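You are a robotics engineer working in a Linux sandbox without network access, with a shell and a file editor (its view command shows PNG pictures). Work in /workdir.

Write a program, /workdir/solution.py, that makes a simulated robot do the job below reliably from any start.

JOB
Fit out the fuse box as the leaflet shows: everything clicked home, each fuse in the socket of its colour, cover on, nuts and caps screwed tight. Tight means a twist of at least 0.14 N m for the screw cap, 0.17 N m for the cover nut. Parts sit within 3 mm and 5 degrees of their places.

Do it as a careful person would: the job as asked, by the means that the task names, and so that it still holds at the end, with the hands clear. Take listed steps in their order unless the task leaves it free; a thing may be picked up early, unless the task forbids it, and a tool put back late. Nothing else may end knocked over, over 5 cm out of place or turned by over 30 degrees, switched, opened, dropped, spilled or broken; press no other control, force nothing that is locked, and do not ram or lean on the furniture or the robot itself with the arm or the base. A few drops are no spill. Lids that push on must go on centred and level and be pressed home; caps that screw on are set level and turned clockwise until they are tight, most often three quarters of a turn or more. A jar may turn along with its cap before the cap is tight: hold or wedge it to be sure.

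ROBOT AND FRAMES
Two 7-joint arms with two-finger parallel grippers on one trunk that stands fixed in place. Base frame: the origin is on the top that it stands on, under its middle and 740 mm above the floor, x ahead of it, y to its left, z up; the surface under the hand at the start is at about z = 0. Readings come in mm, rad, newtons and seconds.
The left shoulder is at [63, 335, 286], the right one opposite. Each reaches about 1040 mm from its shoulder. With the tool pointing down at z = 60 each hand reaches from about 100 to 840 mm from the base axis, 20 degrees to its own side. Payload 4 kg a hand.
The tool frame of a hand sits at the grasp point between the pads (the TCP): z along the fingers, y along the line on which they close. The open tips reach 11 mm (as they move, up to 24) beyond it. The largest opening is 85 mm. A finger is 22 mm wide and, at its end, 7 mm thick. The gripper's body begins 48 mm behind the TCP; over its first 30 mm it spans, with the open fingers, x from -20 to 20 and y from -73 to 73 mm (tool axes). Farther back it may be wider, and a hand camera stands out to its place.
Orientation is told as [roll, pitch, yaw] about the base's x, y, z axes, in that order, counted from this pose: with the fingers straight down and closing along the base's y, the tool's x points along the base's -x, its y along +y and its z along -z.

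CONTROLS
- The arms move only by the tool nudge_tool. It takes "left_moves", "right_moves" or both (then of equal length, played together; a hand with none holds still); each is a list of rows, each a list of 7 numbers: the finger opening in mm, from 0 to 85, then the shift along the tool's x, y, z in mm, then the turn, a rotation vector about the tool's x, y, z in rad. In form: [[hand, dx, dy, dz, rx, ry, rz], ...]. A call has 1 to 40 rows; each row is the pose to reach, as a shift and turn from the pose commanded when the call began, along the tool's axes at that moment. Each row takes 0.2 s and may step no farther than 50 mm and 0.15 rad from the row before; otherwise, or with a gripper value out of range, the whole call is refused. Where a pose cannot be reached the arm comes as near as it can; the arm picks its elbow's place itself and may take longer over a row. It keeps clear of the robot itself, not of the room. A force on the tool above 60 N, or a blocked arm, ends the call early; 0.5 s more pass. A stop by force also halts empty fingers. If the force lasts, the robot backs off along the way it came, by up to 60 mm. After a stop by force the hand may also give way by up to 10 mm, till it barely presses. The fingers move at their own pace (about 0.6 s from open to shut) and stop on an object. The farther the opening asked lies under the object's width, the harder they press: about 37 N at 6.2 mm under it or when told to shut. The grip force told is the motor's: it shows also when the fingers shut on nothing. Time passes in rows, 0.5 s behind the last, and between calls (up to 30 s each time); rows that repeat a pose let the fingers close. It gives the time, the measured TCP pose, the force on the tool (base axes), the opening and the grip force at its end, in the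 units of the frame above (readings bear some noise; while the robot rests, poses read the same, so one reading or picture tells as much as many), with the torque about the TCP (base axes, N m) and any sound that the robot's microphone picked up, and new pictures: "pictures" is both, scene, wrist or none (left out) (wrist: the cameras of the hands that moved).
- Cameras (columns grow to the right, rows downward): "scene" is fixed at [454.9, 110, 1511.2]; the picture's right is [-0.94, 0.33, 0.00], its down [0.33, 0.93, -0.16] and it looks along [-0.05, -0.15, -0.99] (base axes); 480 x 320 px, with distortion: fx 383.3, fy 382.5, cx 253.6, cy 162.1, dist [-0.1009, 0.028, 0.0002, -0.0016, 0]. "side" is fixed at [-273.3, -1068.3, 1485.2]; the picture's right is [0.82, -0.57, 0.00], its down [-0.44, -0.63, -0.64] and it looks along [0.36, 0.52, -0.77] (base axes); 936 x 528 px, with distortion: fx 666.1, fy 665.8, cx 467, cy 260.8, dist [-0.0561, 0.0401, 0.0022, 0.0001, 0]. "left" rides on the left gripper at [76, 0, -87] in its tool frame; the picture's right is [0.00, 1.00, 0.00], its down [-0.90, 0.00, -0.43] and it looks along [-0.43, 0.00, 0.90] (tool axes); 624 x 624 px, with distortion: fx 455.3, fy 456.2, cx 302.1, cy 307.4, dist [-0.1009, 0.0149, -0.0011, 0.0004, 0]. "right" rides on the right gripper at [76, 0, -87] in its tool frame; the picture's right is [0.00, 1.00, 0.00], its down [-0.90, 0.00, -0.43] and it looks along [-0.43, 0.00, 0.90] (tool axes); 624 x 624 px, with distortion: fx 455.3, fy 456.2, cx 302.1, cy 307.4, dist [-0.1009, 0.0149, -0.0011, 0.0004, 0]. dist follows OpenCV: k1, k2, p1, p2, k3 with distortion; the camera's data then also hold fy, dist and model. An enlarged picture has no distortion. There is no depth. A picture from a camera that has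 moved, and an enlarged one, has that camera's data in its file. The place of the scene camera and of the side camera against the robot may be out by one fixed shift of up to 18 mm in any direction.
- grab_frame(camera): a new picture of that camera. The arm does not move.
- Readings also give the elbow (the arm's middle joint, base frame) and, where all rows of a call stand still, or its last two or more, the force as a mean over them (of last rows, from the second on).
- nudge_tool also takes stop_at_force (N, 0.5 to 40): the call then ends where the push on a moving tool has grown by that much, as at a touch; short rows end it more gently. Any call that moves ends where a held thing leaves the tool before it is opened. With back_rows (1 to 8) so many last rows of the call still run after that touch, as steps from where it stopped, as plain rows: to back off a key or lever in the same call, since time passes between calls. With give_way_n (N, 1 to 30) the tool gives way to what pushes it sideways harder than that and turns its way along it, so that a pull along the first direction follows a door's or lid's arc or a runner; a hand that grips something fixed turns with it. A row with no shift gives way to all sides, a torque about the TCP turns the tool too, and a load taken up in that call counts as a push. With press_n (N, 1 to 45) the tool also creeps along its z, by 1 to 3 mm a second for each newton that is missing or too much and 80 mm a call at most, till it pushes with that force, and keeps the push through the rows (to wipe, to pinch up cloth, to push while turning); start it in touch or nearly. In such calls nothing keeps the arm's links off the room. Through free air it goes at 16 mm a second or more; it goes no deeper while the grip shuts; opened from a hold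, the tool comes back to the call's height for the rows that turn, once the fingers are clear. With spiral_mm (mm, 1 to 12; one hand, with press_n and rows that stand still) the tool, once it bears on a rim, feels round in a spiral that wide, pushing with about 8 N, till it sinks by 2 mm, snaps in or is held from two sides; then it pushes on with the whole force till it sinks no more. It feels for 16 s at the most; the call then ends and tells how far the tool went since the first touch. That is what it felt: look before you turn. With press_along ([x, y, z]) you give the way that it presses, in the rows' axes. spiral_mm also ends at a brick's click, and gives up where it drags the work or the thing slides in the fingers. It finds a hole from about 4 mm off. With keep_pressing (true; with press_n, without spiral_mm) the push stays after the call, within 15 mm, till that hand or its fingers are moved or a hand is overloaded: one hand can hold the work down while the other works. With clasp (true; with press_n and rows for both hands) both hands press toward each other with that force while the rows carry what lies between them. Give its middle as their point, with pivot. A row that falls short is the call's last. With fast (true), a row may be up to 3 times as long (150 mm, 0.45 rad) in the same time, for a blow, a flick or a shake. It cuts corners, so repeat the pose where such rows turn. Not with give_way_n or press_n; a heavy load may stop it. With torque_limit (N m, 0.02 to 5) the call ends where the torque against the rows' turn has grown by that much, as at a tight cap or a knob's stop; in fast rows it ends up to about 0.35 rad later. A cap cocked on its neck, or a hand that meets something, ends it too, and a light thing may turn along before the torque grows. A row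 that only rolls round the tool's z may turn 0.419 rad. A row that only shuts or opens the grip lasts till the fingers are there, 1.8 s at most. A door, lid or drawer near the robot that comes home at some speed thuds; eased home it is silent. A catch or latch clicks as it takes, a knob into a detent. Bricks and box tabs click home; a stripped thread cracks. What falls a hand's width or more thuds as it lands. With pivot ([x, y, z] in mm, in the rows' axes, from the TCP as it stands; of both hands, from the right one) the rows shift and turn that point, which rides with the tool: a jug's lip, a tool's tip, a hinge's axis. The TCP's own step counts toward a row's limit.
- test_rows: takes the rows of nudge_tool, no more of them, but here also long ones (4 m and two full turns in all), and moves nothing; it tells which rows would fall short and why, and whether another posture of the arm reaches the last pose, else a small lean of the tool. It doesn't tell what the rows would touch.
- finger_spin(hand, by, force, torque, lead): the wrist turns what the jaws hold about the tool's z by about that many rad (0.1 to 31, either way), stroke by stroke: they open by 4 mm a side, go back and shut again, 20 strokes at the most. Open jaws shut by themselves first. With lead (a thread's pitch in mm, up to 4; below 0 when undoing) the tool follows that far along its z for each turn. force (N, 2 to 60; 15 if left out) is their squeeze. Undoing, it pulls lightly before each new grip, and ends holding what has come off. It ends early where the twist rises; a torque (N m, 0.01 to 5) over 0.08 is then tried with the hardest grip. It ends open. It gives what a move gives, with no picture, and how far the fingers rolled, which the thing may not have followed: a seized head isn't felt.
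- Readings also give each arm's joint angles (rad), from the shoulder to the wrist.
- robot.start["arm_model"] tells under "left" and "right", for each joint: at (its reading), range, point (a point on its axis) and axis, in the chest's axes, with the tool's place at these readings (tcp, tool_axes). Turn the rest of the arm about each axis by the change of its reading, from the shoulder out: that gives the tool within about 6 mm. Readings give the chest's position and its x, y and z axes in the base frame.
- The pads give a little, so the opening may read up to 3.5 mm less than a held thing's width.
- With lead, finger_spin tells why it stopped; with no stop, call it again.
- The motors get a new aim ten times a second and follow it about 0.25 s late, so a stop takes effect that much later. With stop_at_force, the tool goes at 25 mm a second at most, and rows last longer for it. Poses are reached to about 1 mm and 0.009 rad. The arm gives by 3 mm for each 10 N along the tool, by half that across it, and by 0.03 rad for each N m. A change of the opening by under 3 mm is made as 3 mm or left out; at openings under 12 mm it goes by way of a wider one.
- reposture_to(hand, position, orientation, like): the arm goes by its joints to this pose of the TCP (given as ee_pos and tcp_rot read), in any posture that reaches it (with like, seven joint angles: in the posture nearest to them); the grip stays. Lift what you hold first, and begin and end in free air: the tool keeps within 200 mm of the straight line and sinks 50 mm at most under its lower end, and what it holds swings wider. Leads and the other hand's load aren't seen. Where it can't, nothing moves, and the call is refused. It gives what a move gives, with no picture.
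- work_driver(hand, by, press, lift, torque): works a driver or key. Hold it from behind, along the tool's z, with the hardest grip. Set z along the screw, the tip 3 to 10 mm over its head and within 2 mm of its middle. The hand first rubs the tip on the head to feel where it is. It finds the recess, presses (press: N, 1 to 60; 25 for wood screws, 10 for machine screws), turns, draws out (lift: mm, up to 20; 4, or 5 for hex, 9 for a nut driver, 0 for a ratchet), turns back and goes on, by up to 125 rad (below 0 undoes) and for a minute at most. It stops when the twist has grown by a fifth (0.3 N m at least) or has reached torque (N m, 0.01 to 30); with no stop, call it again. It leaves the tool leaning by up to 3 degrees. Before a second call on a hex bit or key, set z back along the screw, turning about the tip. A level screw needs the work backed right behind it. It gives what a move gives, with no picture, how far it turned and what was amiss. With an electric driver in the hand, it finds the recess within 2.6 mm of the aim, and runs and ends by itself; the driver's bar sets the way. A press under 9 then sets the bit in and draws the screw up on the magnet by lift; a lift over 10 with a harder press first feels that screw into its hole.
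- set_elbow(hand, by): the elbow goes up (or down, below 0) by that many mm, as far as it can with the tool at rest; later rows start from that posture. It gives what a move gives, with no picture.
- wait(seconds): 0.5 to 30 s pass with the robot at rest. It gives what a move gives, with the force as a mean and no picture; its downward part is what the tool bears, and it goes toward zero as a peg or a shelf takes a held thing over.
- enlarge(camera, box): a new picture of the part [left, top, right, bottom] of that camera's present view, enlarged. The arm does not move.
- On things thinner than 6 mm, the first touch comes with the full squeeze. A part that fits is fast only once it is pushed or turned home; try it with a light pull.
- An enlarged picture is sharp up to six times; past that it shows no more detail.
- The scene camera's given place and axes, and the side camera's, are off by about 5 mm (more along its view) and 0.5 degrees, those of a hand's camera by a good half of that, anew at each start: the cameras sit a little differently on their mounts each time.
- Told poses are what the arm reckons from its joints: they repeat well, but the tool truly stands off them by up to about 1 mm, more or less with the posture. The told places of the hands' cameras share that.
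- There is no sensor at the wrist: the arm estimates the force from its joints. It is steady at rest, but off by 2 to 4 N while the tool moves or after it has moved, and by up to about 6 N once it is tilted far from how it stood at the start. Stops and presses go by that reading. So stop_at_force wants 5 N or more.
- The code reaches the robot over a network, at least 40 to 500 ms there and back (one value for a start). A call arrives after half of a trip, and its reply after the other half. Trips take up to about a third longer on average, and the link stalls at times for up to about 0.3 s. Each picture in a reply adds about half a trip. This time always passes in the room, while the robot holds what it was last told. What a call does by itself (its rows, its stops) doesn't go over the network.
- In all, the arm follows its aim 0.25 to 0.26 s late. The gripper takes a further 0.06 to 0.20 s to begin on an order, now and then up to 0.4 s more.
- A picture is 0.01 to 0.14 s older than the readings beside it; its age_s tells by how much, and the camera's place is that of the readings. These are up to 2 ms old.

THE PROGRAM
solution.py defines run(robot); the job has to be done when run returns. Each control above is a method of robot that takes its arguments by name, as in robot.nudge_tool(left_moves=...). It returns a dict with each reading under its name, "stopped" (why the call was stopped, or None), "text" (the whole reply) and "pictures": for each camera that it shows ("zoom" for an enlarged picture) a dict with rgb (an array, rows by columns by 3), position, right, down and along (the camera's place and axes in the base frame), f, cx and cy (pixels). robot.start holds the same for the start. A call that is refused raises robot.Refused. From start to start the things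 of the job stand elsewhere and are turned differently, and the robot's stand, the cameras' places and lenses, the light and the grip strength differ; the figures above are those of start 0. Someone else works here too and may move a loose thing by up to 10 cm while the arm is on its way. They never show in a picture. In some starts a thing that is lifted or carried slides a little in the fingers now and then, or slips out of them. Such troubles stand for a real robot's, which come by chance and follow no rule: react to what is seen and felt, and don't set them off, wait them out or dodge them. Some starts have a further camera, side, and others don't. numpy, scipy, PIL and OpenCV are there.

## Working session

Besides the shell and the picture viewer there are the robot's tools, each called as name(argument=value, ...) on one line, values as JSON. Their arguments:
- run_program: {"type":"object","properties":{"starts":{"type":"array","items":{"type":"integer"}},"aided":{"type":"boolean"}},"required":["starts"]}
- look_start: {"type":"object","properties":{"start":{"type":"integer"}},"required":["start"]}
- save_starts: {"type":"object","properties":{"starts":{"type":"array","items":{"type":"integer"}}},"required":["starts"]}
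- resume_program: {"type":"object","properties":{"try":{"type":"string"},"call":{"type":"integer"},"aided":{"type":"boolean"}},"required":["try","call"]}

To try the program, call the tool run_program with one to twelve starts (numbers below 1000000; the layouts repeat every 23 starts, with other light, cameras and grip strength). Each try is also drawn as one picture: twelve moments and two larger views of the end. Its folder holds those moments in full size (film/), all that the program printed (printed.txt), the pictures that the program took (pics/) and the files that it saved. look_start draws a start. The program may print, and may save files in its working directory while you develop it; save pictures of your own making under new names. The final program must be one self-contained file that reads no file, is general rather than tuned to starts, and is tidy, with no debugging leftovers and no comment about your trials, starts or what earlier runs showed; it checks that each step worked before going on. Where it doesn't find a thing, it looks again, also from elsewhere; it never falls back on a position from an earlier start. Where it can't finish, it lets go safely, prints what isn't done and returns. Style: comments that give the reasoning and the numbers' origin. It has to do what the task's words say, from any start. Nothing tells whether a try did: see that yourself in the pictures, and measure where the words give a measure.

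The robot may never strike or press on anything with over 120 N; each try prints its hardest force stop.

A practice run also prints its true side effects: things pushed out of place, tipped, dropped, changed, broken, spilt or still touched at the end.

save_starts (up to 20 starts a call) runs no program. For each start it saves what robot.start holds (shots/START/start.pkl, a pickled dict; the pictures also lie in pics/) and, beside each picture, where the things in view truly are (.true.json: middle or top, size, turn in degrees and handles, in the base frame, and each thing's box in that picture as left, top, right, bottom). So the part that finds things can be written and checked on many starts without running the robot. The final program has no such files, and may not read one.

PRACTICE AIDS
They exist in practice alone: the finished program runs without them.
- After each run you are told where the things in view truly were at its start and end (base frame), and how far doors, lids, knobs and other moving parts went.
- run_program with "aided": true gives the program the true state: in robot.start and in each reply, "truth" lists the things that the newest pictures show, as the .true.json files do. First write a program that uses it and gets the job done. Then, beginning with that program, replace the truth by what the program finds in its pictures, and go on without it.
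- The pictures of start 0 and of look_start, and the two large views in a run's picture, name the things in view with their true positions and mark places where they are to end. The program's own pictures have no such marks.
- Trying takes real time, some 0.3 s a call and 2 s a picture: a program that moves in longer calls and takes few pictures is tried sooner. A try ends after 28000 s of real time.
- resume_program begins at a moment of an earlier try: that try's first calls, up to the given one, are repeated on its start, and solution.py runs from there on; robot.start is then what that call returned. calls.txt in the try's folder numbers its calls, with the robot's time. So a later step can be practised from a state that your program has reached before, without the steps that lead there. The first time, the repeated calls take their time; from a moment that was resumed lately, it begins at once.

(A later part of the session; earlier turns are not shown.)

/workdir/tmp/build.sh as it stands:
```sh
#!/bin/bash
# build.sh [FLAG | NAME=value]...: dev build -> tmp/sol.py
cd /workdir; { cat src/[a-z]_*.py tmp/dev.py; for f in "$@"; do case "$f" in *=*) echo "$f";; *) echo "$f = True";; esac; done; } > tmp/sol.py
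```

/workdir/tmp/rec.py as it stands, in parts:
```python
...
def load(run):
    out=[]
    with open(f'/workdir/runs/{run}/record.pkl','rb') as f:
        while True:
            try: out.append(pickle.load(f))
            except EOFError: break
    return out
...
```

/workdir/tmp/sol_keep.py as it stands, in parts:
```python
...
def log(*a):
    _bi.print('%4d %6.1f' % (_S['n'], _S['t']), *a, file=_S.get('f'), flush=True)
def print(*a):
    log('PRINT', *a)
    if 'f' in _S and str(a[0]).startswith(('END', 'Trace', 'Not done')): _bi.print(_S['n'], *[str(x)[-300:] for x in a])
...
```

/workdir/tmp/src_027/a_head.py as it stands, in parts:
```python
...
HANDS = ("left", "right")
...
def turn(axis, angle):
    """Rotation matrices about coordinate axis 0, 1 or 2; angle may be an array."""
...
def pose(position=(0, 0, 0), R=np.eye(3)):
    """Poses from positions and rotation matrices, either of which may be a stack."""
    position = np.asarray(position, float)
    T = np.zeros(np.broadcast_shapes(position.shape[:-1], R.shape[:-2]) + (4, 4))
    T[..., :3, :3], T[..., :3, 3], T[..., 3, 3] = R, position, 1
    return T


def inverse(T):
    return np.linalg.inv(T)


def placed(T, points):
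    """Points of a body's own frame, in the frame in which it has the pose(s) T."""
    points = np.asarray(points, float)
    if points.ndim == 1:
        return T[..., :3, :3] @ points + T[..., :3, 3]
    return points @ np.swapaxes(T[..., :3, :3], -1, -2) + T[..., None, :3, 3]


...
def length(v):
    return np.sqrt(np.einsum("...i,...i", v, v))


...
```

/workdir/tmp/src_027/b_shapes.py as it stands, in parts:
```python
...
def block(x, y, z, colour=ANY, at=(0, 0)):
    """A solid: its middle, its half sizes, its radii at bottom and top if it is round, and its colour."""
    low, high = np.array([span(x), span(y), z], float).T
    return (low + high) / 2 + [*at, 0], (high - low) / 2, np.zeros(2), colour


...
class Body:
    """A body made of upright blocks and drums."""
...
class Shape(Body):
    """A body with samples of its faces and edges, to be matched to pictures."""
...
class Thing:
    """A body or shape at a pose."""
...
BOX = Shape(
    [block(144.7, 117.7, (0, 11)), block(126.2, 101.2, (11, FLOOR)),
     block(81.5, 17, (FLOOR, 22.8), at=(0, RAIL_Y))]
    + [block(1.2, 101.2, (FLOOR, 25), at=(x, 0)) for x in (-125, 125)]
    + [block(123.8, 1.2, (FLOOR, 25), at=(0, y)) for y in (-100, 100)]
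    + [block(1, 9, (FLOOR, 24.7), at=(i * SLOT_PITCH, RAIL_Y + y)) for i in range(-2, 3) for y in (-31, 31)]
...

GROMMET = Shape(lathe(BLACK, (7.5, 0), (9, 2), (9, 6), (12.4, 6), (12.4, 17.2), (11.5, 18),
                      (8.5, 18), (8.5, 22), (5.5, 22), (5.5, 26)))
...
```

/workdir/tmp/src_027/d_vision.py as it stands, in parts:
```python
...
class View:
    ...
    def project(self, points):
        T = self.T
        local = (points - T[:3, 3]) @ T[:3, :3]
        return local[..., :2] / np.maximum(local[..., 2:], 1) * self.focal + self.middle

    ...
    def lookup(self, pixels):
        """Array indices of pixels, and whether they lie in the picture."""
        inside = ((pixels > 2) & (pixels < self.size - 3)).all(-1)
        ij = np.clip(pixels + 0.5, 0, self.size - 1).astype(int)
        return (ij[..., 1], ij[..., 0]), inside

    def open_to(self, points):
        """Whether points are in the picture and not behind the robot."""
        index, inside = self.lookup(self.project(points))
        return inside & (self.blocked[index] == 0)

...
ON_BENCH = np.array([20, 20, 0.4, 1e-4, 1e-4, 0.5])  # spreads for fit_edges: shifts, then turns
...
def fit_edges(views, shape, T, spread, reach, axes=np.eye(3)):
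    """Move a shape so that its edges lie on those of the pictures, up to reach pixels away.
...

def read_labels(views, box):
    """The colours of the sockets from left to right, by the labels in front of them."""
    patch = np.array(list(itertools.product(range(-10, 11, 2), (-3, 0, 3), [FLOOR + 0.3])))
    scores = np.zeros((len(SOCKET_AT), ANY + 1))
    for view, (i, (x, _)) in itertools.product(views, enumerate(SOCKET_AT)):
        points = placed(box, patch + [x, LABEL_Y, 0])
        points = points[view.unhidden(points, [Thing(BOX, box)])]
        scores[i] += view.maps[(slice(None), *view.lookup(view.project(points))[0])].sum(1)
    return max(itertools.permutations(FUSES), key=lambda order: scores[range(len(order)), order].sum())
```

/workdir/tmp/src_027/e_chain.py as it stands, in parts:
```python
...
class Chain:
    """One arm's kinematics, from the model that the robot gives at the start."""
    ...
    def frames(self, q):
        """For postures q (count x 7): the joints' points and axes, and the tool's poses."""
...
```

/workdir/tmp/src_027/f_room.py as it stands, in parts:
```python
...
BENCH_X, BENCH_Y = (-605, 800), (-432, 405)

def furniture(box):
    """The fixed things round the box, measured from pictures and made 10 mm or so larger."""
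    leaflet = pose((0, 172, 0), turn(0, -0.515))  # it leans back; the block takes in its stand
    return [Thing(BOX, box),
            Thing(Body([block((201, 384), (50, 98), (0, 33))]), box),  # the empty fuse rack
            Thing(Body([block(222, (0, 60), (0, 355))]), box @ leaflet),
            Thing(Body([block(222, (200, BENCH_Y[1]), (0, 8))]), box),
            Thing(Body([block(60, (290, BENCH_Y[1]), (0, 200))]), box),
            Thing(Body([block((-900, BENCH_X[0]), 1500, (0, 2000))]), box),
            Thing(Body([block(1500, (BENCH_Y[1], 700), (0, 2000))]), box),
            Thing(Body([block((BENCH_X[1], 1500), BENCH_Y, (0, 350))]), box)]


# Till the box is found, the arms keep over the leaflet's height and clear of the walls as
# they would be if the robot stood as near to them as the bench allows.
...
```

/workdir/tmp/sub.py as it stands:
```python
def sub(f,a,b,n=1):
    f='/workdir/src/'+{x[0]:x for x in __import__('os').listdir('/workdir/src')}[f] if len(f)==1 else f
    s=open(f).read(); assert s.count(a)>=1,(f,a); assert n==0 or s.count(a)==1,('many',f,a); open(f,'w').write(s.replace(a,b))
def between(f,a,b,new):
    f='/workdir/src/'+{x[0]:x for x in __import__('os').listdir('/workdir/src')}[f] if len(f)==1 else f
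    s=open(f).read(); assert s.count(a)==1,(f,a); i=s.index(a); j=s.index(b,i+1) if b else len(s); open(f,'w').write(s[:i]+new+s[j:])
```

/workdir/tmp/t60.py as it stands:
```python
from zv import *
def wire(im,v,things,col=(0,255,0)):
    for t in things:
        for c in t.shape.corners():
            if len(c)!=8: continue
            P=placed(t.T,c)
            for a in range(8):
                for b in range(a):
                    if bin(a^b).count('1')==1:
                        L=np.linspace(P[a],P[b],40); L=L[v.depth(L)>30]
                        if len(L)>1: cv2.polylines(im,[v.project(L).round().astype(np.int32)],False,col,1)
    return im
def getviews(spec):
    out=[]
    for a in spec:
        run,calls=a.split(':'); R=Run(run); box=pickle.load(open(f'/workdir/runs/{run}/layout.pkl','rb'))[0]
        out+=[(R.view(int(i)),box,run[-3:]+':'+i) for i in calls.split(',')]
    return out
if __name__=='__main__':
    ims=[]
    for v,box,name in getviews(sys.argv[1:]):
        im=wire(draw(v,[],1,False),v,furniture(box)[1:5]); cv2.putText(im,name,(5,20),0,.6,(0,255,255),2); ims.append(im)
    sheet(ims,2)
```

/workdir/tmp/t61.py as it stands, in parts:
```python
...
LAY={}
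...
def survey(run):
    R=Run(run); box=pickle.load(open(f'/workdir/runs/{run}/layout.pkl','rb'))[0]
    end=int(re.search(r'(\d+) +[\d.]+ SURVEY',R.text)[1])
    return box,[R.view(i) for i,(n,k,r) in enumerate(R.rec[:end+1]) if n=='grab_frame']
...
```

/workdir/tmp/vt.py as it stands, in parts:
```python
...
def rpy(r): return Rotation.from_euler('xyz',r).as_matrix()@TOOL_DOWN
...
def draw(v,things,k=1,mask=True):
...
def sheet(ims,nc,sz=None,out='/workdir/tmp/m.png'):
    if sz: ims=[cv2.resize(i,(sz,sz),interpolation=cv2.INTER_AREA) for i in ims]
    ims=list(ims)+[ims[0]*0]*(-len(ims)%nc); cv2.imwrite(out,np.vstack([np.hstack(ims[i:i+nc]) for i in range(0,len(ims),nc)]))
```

```bash
cd /workdir/tmp; python - <<'E'
from sub import *
between('f','def furniture(box):','# Till the box is found','''def furniture(box, leaflets):
    """The things round the box, measured from pictures and made 10 mm or so larger.
    leaflets are the poses at which the leaflet stands, or may stand."""
    rack = block((201, 384), (50, 98), (0, 33))  # for spare fuses
    beyond = [block((-900, BENCH_X[0]), 1500, (0, 2000)), block(1500, (BENCH_Y[1], 700), (0, 2000)),
              block((BENCH_X[1], 1500), BENCH_Y, (0, 350))]
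    board = Body([block(219, (-10, 12), (0, 312))])
    stand = Body([block(219, (0, 198), (0, 6)), block(130, (115, 198), (0, 200))])  # a plate and a strut
    return ([Thing(BOX, box)] + [Thing(Body([solid]), box) for solid in (rack, *beyond)]
            + [Thing(board, T @ LEAFLET_LEAN) for T in leaflets] + [Thing(stand, T) for T in leaflets])


''')
sub('b','''GROMMET = Shape(lathe''','''# The leaflet is an A3 board that leans back on a stand, loose on the bench behind the box.
LEAFLET, LEAFLET_LEAN = Shape([block(210, (0, 2), (0, 300))]), pose((0, 0, 2), turn(0, -np.pi / 6))
LEAFLET_Y = 190.0  # roughly where its lower edge is

GROMMET = Shape(lathe''')
sub('d','''def read_labels(views, box):''','''def find_leaflet(views, box):
    """The pose of the leaflet's stand, by where its board ends and the wood begins; or None."""
    # Points along the lower edge and up both sides, each with its step into the board.
    rim = np.array([(x, 0, 0, 0, 0, 10) for x in range(-200, 201, 25)]
                   + [(210 * side, 0, z, -10 * side, 0, 0) for z in range(15, 250, 25) for side in (-1, 1)], float)
    places = [(x, LEAFLET_Y + y, 0) for x in range(-200, 201, 12) for y in range(-60, 101, 10)]
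    tries = (box @ pose(np.array(places)[:, None], turn(2, np.arange(-0.3, 0.31, 0.04)))).reshape(-1, 4, 4)
    hits = np.zeros((len(tries), len(rim)))
    for view in views:
        inner, outer = (placed(tries @ LEAFLET_LEAN, rim[:, :3] + way * rim[:, 3:]) for way in (1, -1))
        wood = [view.wood[view.lookup(view.project(points))[0]].astype(int) for points in (inner, outer)]
        hits += (view.open_to(inner) & view.open_to(outer)) * (wood[1] - wood[0])
    best = hits.sum(1).argmax()
    T, support = fit_edges(views, LEAFLET, tries[best] @ LEAFLET_LEAN, ON_BENCH, 14)
    log("   leaflet", (inverse(box) @ T)[:2, 3].round(), "yaw %.3f" % (inverse(box) @ T)[1, 0], "support %.2f" % support, "hits", hits[best, rim[:, 3] == 0].sum(), hits[best, rim[:, 3] > 0].sum(), hits[best, rim[:, 3] < 0].sum(), "moved", (T - tries[best] @ LEAFLET_LEAN)[:3, 3].round())  # dev
    # Without a good stretch of a side in view, it could be anywhere along its lower edge.
    return T @ inverse(LEAFLET_LEAN) if support > 0.3 and hits[best, rim[:, 3] != 0].sum() > 8 else None


def read_labels(views, box):''')
E
bash build.sh; cat > t63.py <<'EOF'
from t61 import *
import sol
ims=[]; res={}
for lay,run in sorted(LAY.items()):
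    box,vs=survey(run); t=time.process_time(); print(lay,end=' ')
    T=find_leaflet(vs[:7],box); T2=find_leaflet(vs,box); print('   ',T is not None,round(time.process_time()-t,1))
    res[lay]=inverse(box)@T2
    v=max(vs,key=lambda v:v.open_to(placed(T2@LEAFLET_LEAN,LEAFLET.edges[:,:3])).sum())
    im=wire(draw(v,[Thing(LEAFLET,T2@LEAFLET_LEAN)],1,False),v,furniture(box,[T2])[5:6]); cv2.putText(im,str(lay),(5,40),0,1.3,(0,255,255),3); ims.append(im)
sheet(ims,6,260); pickle.dump(res,open('leaflets.pkl','wb'))
EOF
python t63.py 2>&1 | cut -c1-150 | sed 's/ *0 *0.0 *//'
```

```text
0leaflet [-89. 169.] yaw 0.006 support 0.76 hits 73.0 4.0 8.0 moved [-1. -3.  0.]
leaflet [-90. 169.] yaw 0.005 support 0.75 hits 136.0 12.0 24.0 moved [-1. -2. -0.]
    True 1.7
1leaflet [ -8. 194.] yaw 0.040 support 0.69 hits 73.0 3.0 4.0 moved [ 4. -0.  0.]
leaflet [ -4. 195.] yaw 0.033 support 0.62 hits 139.0 10.0 14.0 moved [ 5. -4.  0.]
    False 1.9
2leaflet [-21. 185.] yaw 0.014 support 0.96 hits 87.0 1.0 5.0 moved [ 5. 13. -0.]
leaflet [-12. 185.] yaw 0.013 support 0.83 hits 162.0 18.0 10.0 moved [5. 4. 0.]
    False 1.9
3leaflet [ 50. 184.] yaw 0.034 support 0.98 hits 85.0 4.0 0.0 moved [  4. -10.  -0.]
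leaflet [ 42. 184.] yaw 0.034 support 0.90 hits 143.0 17.0 4.0 moved [ 4. -2.  0.]
    False 1.8
4leaflet [-32. 189.] yaw 0.003 support 0.70 hits 80.0 0.0 5.0 moved [-1. -0. -0.]
leaflet [-22. 189.] yaw 0.003 support 0.72 hits 147.0 14.0 17.0 moved [-1.  2.  0.]
    False 1.8
5leaflet [-54. 191.] yaw -0.010 support 0.99 hits 79.0 0.0 2.0 moved [ 1. 10.  0.]
leaflet [-57. 191.] yaw -0.010 support 0.74 hits 212.0 30.0 32.0 moved [1. 1. 0.]
    False 3.0
6leaflet [ 19. 188.] yaw 0.015 support 0.70 hits 81.0 4.0 5.0 moved [8. 9. 0.]
leaflet [ 19. 187.] yaw 0.010 support 0.73 hits 151.0 12.0 18.0 moved [-3. -3.  0.]
    True 1.9
7leaflet [ 12. 193.] yaw 0.037 support 0.91 hits 78.0 3.0 0.0 moved [ 3.  4. -0.]
leaflet [ 18. 194.] yaw 0.039 support 0.93 hits 134.0 11.0 6.0 moved [ 4. -2.  0.]
    False 1.8
8leaflet [ -7. 194.] yaw 0.008 support 0.79 hits 77.0 1.0 2.0 moved [ 4. -1. -0.]
leaflet [ -0. 194.] yaw 0.011 support 0.78 hits 136.0 8.0 9.0 moved [4. 4. 0.]
    False 1.8
9leaflet [ 19. 185.] yaw 0.012 support 0.90 hits 73.0 5.0 0.0 moved [ 5. -3. -0.]
leaflet [ 19. 185.] yaw 0.009 support 0.69 hits 203.0 30.0 27.0 moved [ 5. -3.  0.]
    False 2.8
10leaflet [-36. 176.] yaw -0.118 support 0.90 hits 90.0 0.0 11.0 moved [6. 4. 0.]
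leaflet [-38. 176.] yaw -0.117 support 0.81 hits 175.0 8.0 38.0 moved [6. 6. 0.]
    True 2.1
11leaflet [-18. 184.] yaw 0.001 support 0.75 hits 56.0 6.0 0.0 moved [ 4. 10.  0.]
leaflet [  0. 184.] yaw 0.001 support 0.85 hits 103.0 16.0 0.0 moved [ 4. -8.  0.]
    False 1.8
12leaflet [  3. 182.] yaw 0.015 support 0.75 hits 81.0 2.0 2.0 moved [2. 1. 0.]
leaflet [  1. 182.] yaw 0.014 support 0.82 hits 148.0 5.0 11.0 moved [2. 3. 0.]
    False 1.9
13leaflet [ -7. 146.] yaw 0.037 support 0.95 hits 99.0 0.0 5.0 moved [ 6. -1.  0.]
leaflet [ -1. 147.] yaw 0.037 support 0.83 hits 165.0 13.0 13.0 moved [7. 5. 0.]
    False 1.9
14leaflet [ 18. 194.] yaw -0.025 support 0.58 hits 55.0 2.0 0.0 moved [  4. -14.  -0.]
leaflet [ 19. 194.] yaw -0.024 support 0.66 hits 155.0 37.0 20.0 moved [ 4. -2.  0.]
    False 2.6
15leaflet [-11. 176.] yaw 0.002 support 0.88 hits 84.0 1.0 5.0 moved [6. 3. 0.]
leaflet [-10. 176.] yaw 0.004 support 0.78 hits 133.0 10.0 14.0 moved [ 6.  2. -0.]
    False 1.9
16leaflet [ 13. 185.] yaw 0.006 support 0.92 hits 85.0 6.0 5.0 moved [5. 3. 0.]
leaflet [ 15. 185.] yaw 0.006 support 0.75 hits 159.0 25.0 12.0 moved [5. 1. 0.]
    True 2.2
17leaflet [  4. 195.] yaw 0.008 support 0.82 hits 77.0 1.0 5.0 moved [ 5. -0.  0.]
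leaflet [  6. 195.] yaw 0.007 support 0.66 hits 141.0 10.0 22.0 moved [ 5. -2.  0.]
    False 2.0
18leaflet [-59. 182.] yaw 0.035 support 0.94 hits 81.0 0.0 2.0 moved [ 2. -9. -0.]
leaflet [-61. 182.] yaw 0.036 support 0.88 hits 161.0 10.0 18.0 moved [ 2. -7.  0.]
    False 1.9
19leaflet [-24. 195.] yaw 0.024 support 0.80 hits 72.0 0.0 2.0 moved [ 5. 16.  0.]
leaflet [-11. 195.] yaw 0.026 support 0.71 hits 156.0 10.0 8.0 moved [5. 3. 0.]
    False 1.9
20leaflet [ 15. 186.] yaw 0.022 support 0.71 hits 90.0 18.0 2.0 moved [6. 1. 0.]
leaflet [ 14. 186.] yaw 0.014 support 0.63 hits 139.0 28.0 7.0 moved [6. 3. 0.]
    True 1.9
21leaflet [-68. 190.] yaw 0.063 support 0.70 hits 71.0 0.0 0.0 moved [10.  0.  0.]
leaflet [-29. 191.] yaw 0.057 support 0.76 hits 135.0 13.0 4.0 moved [ 1. -3.  0.]
    False 1.8
22leaflet [ -8. 184.] yaw -0.001 support 0.97 hits 86.0 0.0 2.0 moved [ 4. 12. -0.]
leaflet [ -0. 183.] yaw -0.000 support 0.79 hits 179.0 17.0 27.0 moved [3. 4. 0.]
    False 2.0
```

View /workdir/tmp/m.png

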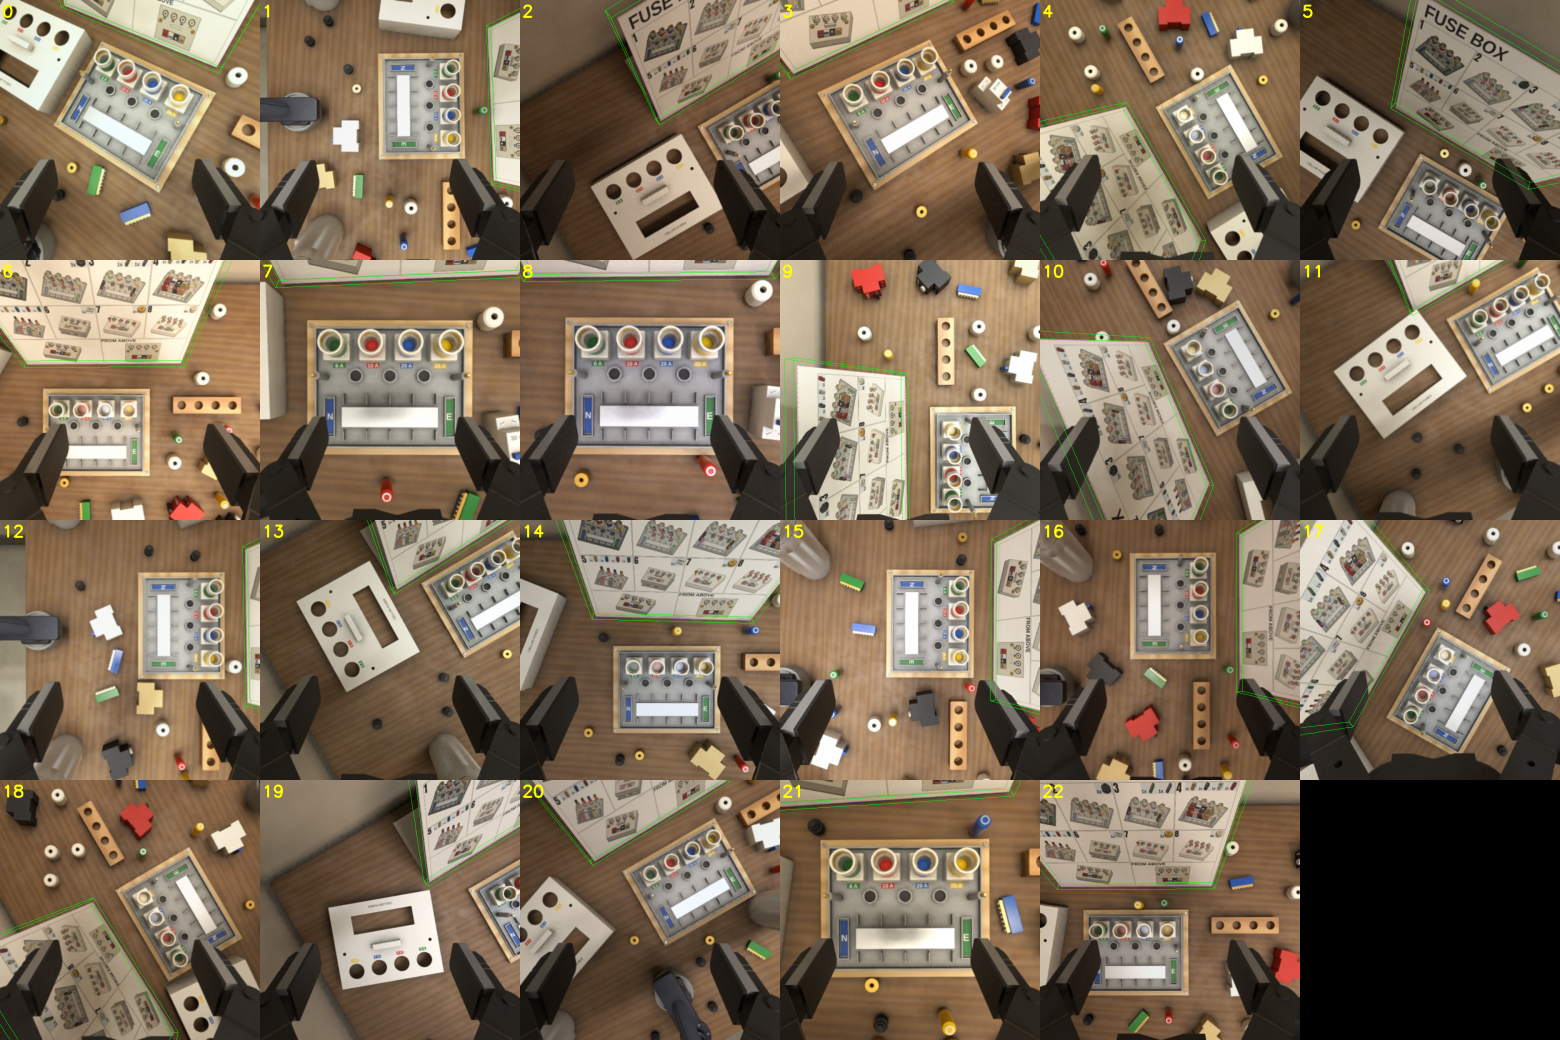

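```bash
cd /workdir/tmp; cat > t64.py <<'EOF'
from vt import *
import glob,os
rows=[]
for f in sorted(glob.glob('/workdir/runs/02[467]_*/record.pkl')):
    last={}; fh=open(f,'rb'); i=-1; good={}
    while True:
        try: n,k,r=pickle.load(fh); i+=1
        except Exception: break
        if not isinstance(r,dict): continue
        if n=='start': C={h:Chain(r,h) for h in HANDS}
        for h in HANDS:
            if h+'_ee_pos' not in r: continue
            T=pose(r[h+'_ee_pos'],rpy(r[h+'_tcp_rot'])); q=np.array(r[h+'_joint angles']); aim=None
            if n=='reposture_to' and k['hand']==h: aim=np.array(k['position']); kind=0; d=length(aim-last[h][:3,3]); good[h]=length(aim-T[:3,3])<2
            if n=='nudge_tool' and h+'_moves' in k:
                m=np.array(k[h+'_moves'][-1]); 
                if len(k)==1 and good.get(h) and length(m[1:4])>15: aim=placed(last[h],m[1:4]); kind=1; d=length(m[1:4])
                if len(k)>1: good[h]=False
            if n=='finger_spin': good[h]=False
            if aim is not None and not r.get('stopped'):
                P=C[h].frames(q[None])[0][0]; s=C[h].shoulder
                lever=np.mean([length((p-s)[:2]) for p in (P[3],P[5],T[:3,3])])
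                rows.append((kind,length((T[:3,3]-s)[:2]),length((P[5]-s)[:2]),lever,length(aim-T[:3,3]),(T[:3,3]-aim)[2],d,int(f.split('start')[1][:3]),i,q[3]))
            last[h]=T
rows=np.array(rows); np.save('errs.npy',rows)
for col,name,bins in ((1,'tcp',range(500,1001,50)),(2,'wrist',range(450,801,25)),(3,'lever',range(450,801,25))):
  for kind in (0,1):
    print(name,kind)
    for a,b in itertools.pairwise(bins):
        e=rows[(rows[:,0]==kind)&(rows[:,col]>=a)&(rows[:,col]<b),4]
        if len(e): print('  ',a,len(e),np.percentile(e,[50,90,100]).round(1))
EOF
python t64.py
```

```text
tcp 0
   500 1056 [0.6 0.9 2.3]
   550 691 [0.6 1.  2.2]
   600 342 [0.6 1.  2.6]
   650 217 [0.6 1.1 1.9]
   700 104 [0.7 1.1 1.9]
   750 35 [0.6 1.4 1.7]
   800 22 [0.7 1.  1.1]
   850 13 [0.6 1.1 2.3]
   900 48 [ 0.8 10.4 51. ]
   950 13 [ 0.6  1.3 50.2]
tcp 1
   500 266 [0.8 1.4 4.9]
   550 165 [0.8 1.2 2.1]
   600 152 [ 0.8  1.3 41.1]
   650 99 [ 0.8  1.4 19.7]
   700 32 [1.  1.9 2.9]
   750 18 [1.  2.2 3.6]
   800 12 [1.2 2.5 2.6]
   850 11 [ 3.3 22.9 30.1]
   900 31 [ 8.2 20.7 25.4]
   950 5 [19.8 31.1 32.3]
wrist 0
   450 506 [0.6 0.9 1.5]
   475 363 [0.6 0.9 1.7]
   500 354 [0.6 0.9 1.4]
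   525 912 [0.6 0.9 2.4]
   550 359 [0.6 0.9 2.3]
   575 163 [0.6 0.9 1.2]
   600 227 [0.6 0.9 1.4]
   625 112 [ 0.6  0.9 51. ]
   650 90 [0.6 0.9 1.2]
   675 89 [ 0.5  1.1 50.2]
   700 28 [ 0.8  3.9 26.5]
   725 3 [39.8 40.4 40.5]
wrist 1
   450 302 [0.7 1.1 1.9]
   475 170 [0.7 1.2 1.9]
   500 170 [0.8 1.4 4.9]
   525 171 [0.7 1.2 2.2]
   550 123 [0.8 1.2 2.1]
   575 102 [0.7 1.2 1.6]
   600 120 [ 0.8  1.4 41.1]
   625 89 [ 0.8  1.2 22.9]
   650 80 [ 0.9  7.2 16.2]
   675 85 [ 0.9 12.5 32.3]
   700 27 [ 1.6 12.3 22.2]
lever 0
   450 421 [0.6 0.9 1.6]
   475 194 [0.6 0.9 1.7]
   500 157 [0.6 0.9 1.4]
   525 87 [0.6 0.9 1.4]
   550 59 [0.6 0.9 1.2]
   575 68 [0.5 0.9 1.2]
   600 29 [0.6 1.  1.6]
   625 11 [0.5 0.8 1. ]
   650 28 [ 0.7  2.8 51. ]
   675 25 [ 1.  34.5 50.2]
lever 1
   450 186 [0.8 1.2 3.7]
   475 142 [0.8 1.2 4.1]
   500 120 [ 0.8  1.3 41.1]
   525 77 [ 0.8  1.2 19.7]
   550 58 [0.9 1.3 2.5]
   575 61 [0.9 1.5 3.6]
   600 31 [ 1.   2.4 30.1]
   625 16 [ 1.7  9.8 22.9]
   650 21 [ 5.1 16.2 25.4]
   675 17 [14.9 25.  32.3]
```

```bash
cd /workdir/runs; for s in 201 203 206 208; do echo == $s; grep -E 'DROP|FAILED' 027_start$s/log.txt | awk '{printf "%s %s %s; ", $3,$4,$5}'; echo; done; awk '/STEP cover/{f=1} f{print} /FAILED/{exit}' 027_start203/log.txt | cut -c1-170 | head -24; echo; awk '/STEP green/{f=1} f{print} /FAILED/{exit}' 027_start206/log.txt | cut -c1-170 | sed -n '5,24p'; echo;  awk '/STEP red/{f=1} f{print} /FAILED/{exit}' 027_start208/log.txt | cut -c1-170 | sed -n '5,24p'; echo; awk '/STEP earth bar/{f=1} f{print} /STEP neutral/{exit}' 027_start215/log.txt | cut -c1-190 | tail -n +6
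```

```text
== 201
DROP grommet [; DROP earth bar; DROP neutral bar; DROP main switch; DROP blue fuse; DROP nut [-110.; DROP nut [; DROP cap [-14.; DROP cap [; 
== 203
DROP grommet [-10.; DROP grommet [; DROP earth bar; DROP neutral bar; DROP timer [; DROP red fuse; DROP blue fuse; DROP yellow fuse; DROP cover [; FAILED cover ; FAILED nut ; FAILED nut ; FAILED cap ; 
== 206
DROP green fuse; FAILED green fuse; DROP yellow fuse; DROP cover [; DROP nut [; DROP cap [-84.; FAILED cap ; 
== 208
DROP grommet [-30.; DROP earth bar; DROP red fuse; FAILED red fuse; DROP cover [; 
 785 2187.6 STEP cover real 3774 cpu 687 MB 359
 785 2187.6   plan left final lean 0 0 opening 30.0  cost 2.7 13.6
 787 2191.3    close look (array([-0.3,  0.2,  0. ]), 'up 1.0 quality 0.83', 2, '')
 789 2193.8    shown 0.61 of 0.61
 789 2193.8    last look [ 0.5  4.1 -0.2] 0.001 support 0.85
 789 2193.8 PRINT cover: the cover has been moved
 795 2204.5    fallen cover None
 797 2210.7    found cover [491. 370.  35.] up 1.0 quality 0.98 ['cover']
 797 2210.7   plan left final lean 0 0 opening 30.0  cost 9.8 6.0
 799 2225.7    close look (array([-0.1,  0. , -0.1]), 'up 1.0 quality 0.95', 2, '')
 801 2228.9    shown 0.64 of 0.64
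 801 2228.9    last look [-0.2  0.  -0.1] 0.000 support 0.87
 807 2243.4 DROP cover [ -1.  37. 164.]
 808 2244.9 PRINT cover: dropped on purpose
 813 2253.6    fallen cover (array([-1.4, 31.1, 81. ]), array([0.17, 0.  , 0.99]), 'quality 0.96')
 813 2253.6    found cover [405. -34.  81.] up 1.0 quality 0.96 []
 813 2253.6   plan left final lean 10 0 opening 30.0  cost 23.0 5.3
 815 2288.1    close look (array([ -3.7, -14.3,  65.7]), 'up -0.5 quality 0.14', 3, 'FREE')
 816 2288.1 PRINT cover: the cover isn't where it was
 820 2312.5    fallen cover (array([-1.5, 31. , 80.4]), array([0.17, 0.  , 0.99]), 'quality 0.96')
 820 2312.5    found cover [405. -34.  80.] up 1.0 quality 0.96 ['cover']
 820 2312.5   plan left final lean 10 0 opening 30.0  cost 25.1 5.1
 822 2349.0    close look (array([  1.5, -24.9,  56.8]), 'up -0.4 quality 0.60', 3, 'FREE')
 822 2349.0   plan right [ 120. -640.    0.] lean 61 60 opening 30.0 RESCUE 0 cost 32.5 38.1

 406 1005.5    last look [-0.3  0.2 -0. ] 0.000 support 0.70
 411 1014.3 DROP green fuse [-50.  19. 196.]
 412 1015.3    !! nudge_tool None thud
 412 1015.3 PRINT green fuse: dropped on purpose
 417 1025.5    fallen green fuse (array([-25.6,   1.3,  32. ]), array([-0.02, -0.89,  0.45]), 'quality 0.72')
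 417 1025.5    found green fuse [376. 190.  32.] up 0.4 quality 0.72 []
 417 1025.5 PRINT green fuse: the green fuse can't be gripped where it is
 421 1060.0    fallen green fuse (array([-25.8,   1.1,  31.8]), array([-0.02, -0.9 ,  0.44]), 'quality 0.72')
 421 1060.0    found green fuse [376. 190.  32.] up 0.4 quality 0.72 ['green fuse']
 421 1060.0 PRINT green fuse: the green fuse can't be gripped where it is
 425 1094.9    fallen green fuse (array([-25.5,   1.3,  31.9]), array([-0.02, -0.89,  0.45]), 'quality 0.68')
 425 1094.9    found green fuse [376. 190.  32.] up 0.5 quality 0.68 ['green fuse']
 425 1094.9 PRINT green fuse: the green fuse can't be gripped where it is
 429 1129.7    fallen green fuse (array([-25.4,   1. ,  31.8]), array([-0.03, -0.89,  0.45]), 'quality 0.70')
 429 1129.7    found green fuse [375. 190.  32.] up 0.4 quality 0.70 ['green fuse']
 429 1129.7 PRINT green fuse: the green fuse can't be gripped where it is
 433 1162.7    fallen green fuse (array([-25.7,   1.3,  31.8]), array([-0.01, -0.9 ,  0.44]), 'quality 0.73')
 433 1162.7    found green fuse [376. 190.  32.] up 0.4 quality 0.73 ['green fuse']
 433 1162.7 PRINT green fuse: the green fuse can't be gripped where it is
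 437 1194.9    fallen green fuse (array([-25.9,   1.1,  31.7]), array([-0.02, -0.91,  0.42]), 'quality 0.73')

 551 1474.0    last look [ 0.1 -0.2 -0.1] 0.000 support 0.82
 556 1483.9 DROP red fuse [-53.  19. 179.]
 557 1485.2    !! nudge_tool None thud
 557 1485.2 PRINT red fuse: dropped on purpose
 563 1501.4    fallen red fuse (array([-26.3,   8.7,  39.7]), array([-0.38, -0.92,  0.  ]), 'quality 0.79')
 563 1501.4    found red fuse [334.  42.  40.] up 0.0 quality 0.79 []
 563 1501.4 PRINT red fuse: the red fuse can't be gripped where it is
 567 1525.1    fallen red fuse (array([-26.7,   8.9,  38.8]), array([-0.38, -0.92, -0.04]), 'quality 0.80')
 567 1525.1    found red fuse [335.  42.  39.] up -0.0 quality 0.80 ['red fuse']
 567 1525.1 PRINT red fuse: the red fuse can't be gripped where it is
 571 1549.2    fallen red fuse (array([-26.2,   8.7,  40.3]), array([-0.39, -0.92, -0.01]), 'quality 0.78')
 571 1549.2    found red fuse [334.  42.  40.] up -0.0 quality 0.78 ['red fuse']
 571 1549.2 PRINT red fuse: the red fuse can't be gripped where it is
 575 1573.2    fallen red fuse (array([-26.4,   8.5,  40. ]), array([-0.39, -0.92,  0.02]), 'quality 0.76')
 575 1573.2    found red fuse [334.  42.  40.] up 0.0 quality 0.76 ['red fuse']
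 575 1573.2 PRINT red fuse: the red fuse can't be gripped where it is
 579 1596.2    fallen red fuse (array([-26.2,   8.8,  39.6]), array([-0.38, -0.92,  0.  ]), 'quality 0.73')
 579 1596.2    found red fuse [334.  42.  40.] up 0.0 quality 0.73 ['red fuse']
 579 1596.2 PRINT red fuse: the red fuse can't be gripped where it is
 583 1620.0    fallen red fuse (array([-26.4,   9. ,  38.3]), array([-0.38, -0.92, -0.01]), 'quality 0.73')

 137  341.8   plan right [100. 120.   0.] lean 45 45 opening 80.0  cost 13.5 21.6
 142  355.8    close look (array([ 0.7, -0.6, -0. ]), 'up -0.0 quality 0.79', 1, '')
 144  357.8    shown 1.00 of 1.00
 144  357.8    last look [-0.   1.7 -0. ] 0.001 support 0.53
 154  381.6   plan right final lean 0 0 opening 30.0  cost 3.3 6.1
 157  386.4    close look (array([ 0., -0.,  0.]), 'up 1.0 quality 0.87', 1, '')
 159  388.6    shown 1.00 of 1.00
 159  388.6    last look [-0.1 -0.5  0. ] 0.010 support 0.75
 165  396.9    held [-1.89  0.16  2.54] [-0.  0.  0.] support 0.69
 165  396.9    box [ 0.18 -0.76 -0.  ] support 0.58
 169  400.8    touch 19.2 [0.1 0.3] grip 14.0 False
 170  402.4    pressed 15.3 [-0.4  0.5] [-7.3 -4.7 31.2] False
 175  409.2    crown touched 4.0
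 176  411.8    crown pressed 3.6 [-9.5 -6.9 41.8] False
 177  412.7 PRINT earth bar: the earth bar doesn't click home
 184  421.6    fallen earth bar (array([102.6, -47.6,  37.7]), array([-0.11,  0.01,  0.99]), 'quality 0.73')
 184  421.6    found earth bar [328. -88.  38.] up 1.0 quality 0.73 ['earth bar']
 184  421.6   plan right final lean 6 0 opening 30.0  cost 6.6 8.0
 186  445.1    close look (array([-0.3, -0.6, -4.6]), 'up 1.0 quality 0.82', 3, 'FREE')
 188  458.9    shown 0.89 of 1.00
 188  458.9    last look [ 0.3  0.2 -0. ] 0.002 support 0.75
 194  465.9    held [-1.41  0.51  1.37] [ 0.  0. -0.] support 0.67
 194  465.9    tight [-0.07  0.56  0.  ] support 0.61
 194  465.9    box [ 0.07 -0.59 -0.09] support 0.59
 198  470.1    touch 20.1 [ 0.2 -0.5] grip 14.4 False
 199  478.1    !! nudge_tool stopped in row 5 (right hand): it sank and bears again, or is held from two sides; the commanded pose is now the measured one snap
 199  478.1    spiral 16.5 [ 0.5 -0.8]  it sank and bears again, or is held fro True
 206  488.2    check [ 0.1 -0.1  0.4] 0.002 support 0.79 ['0.54', '0.70']
 206  488.2 STEP neutral bar real 995 cpu 163 MB 288
```

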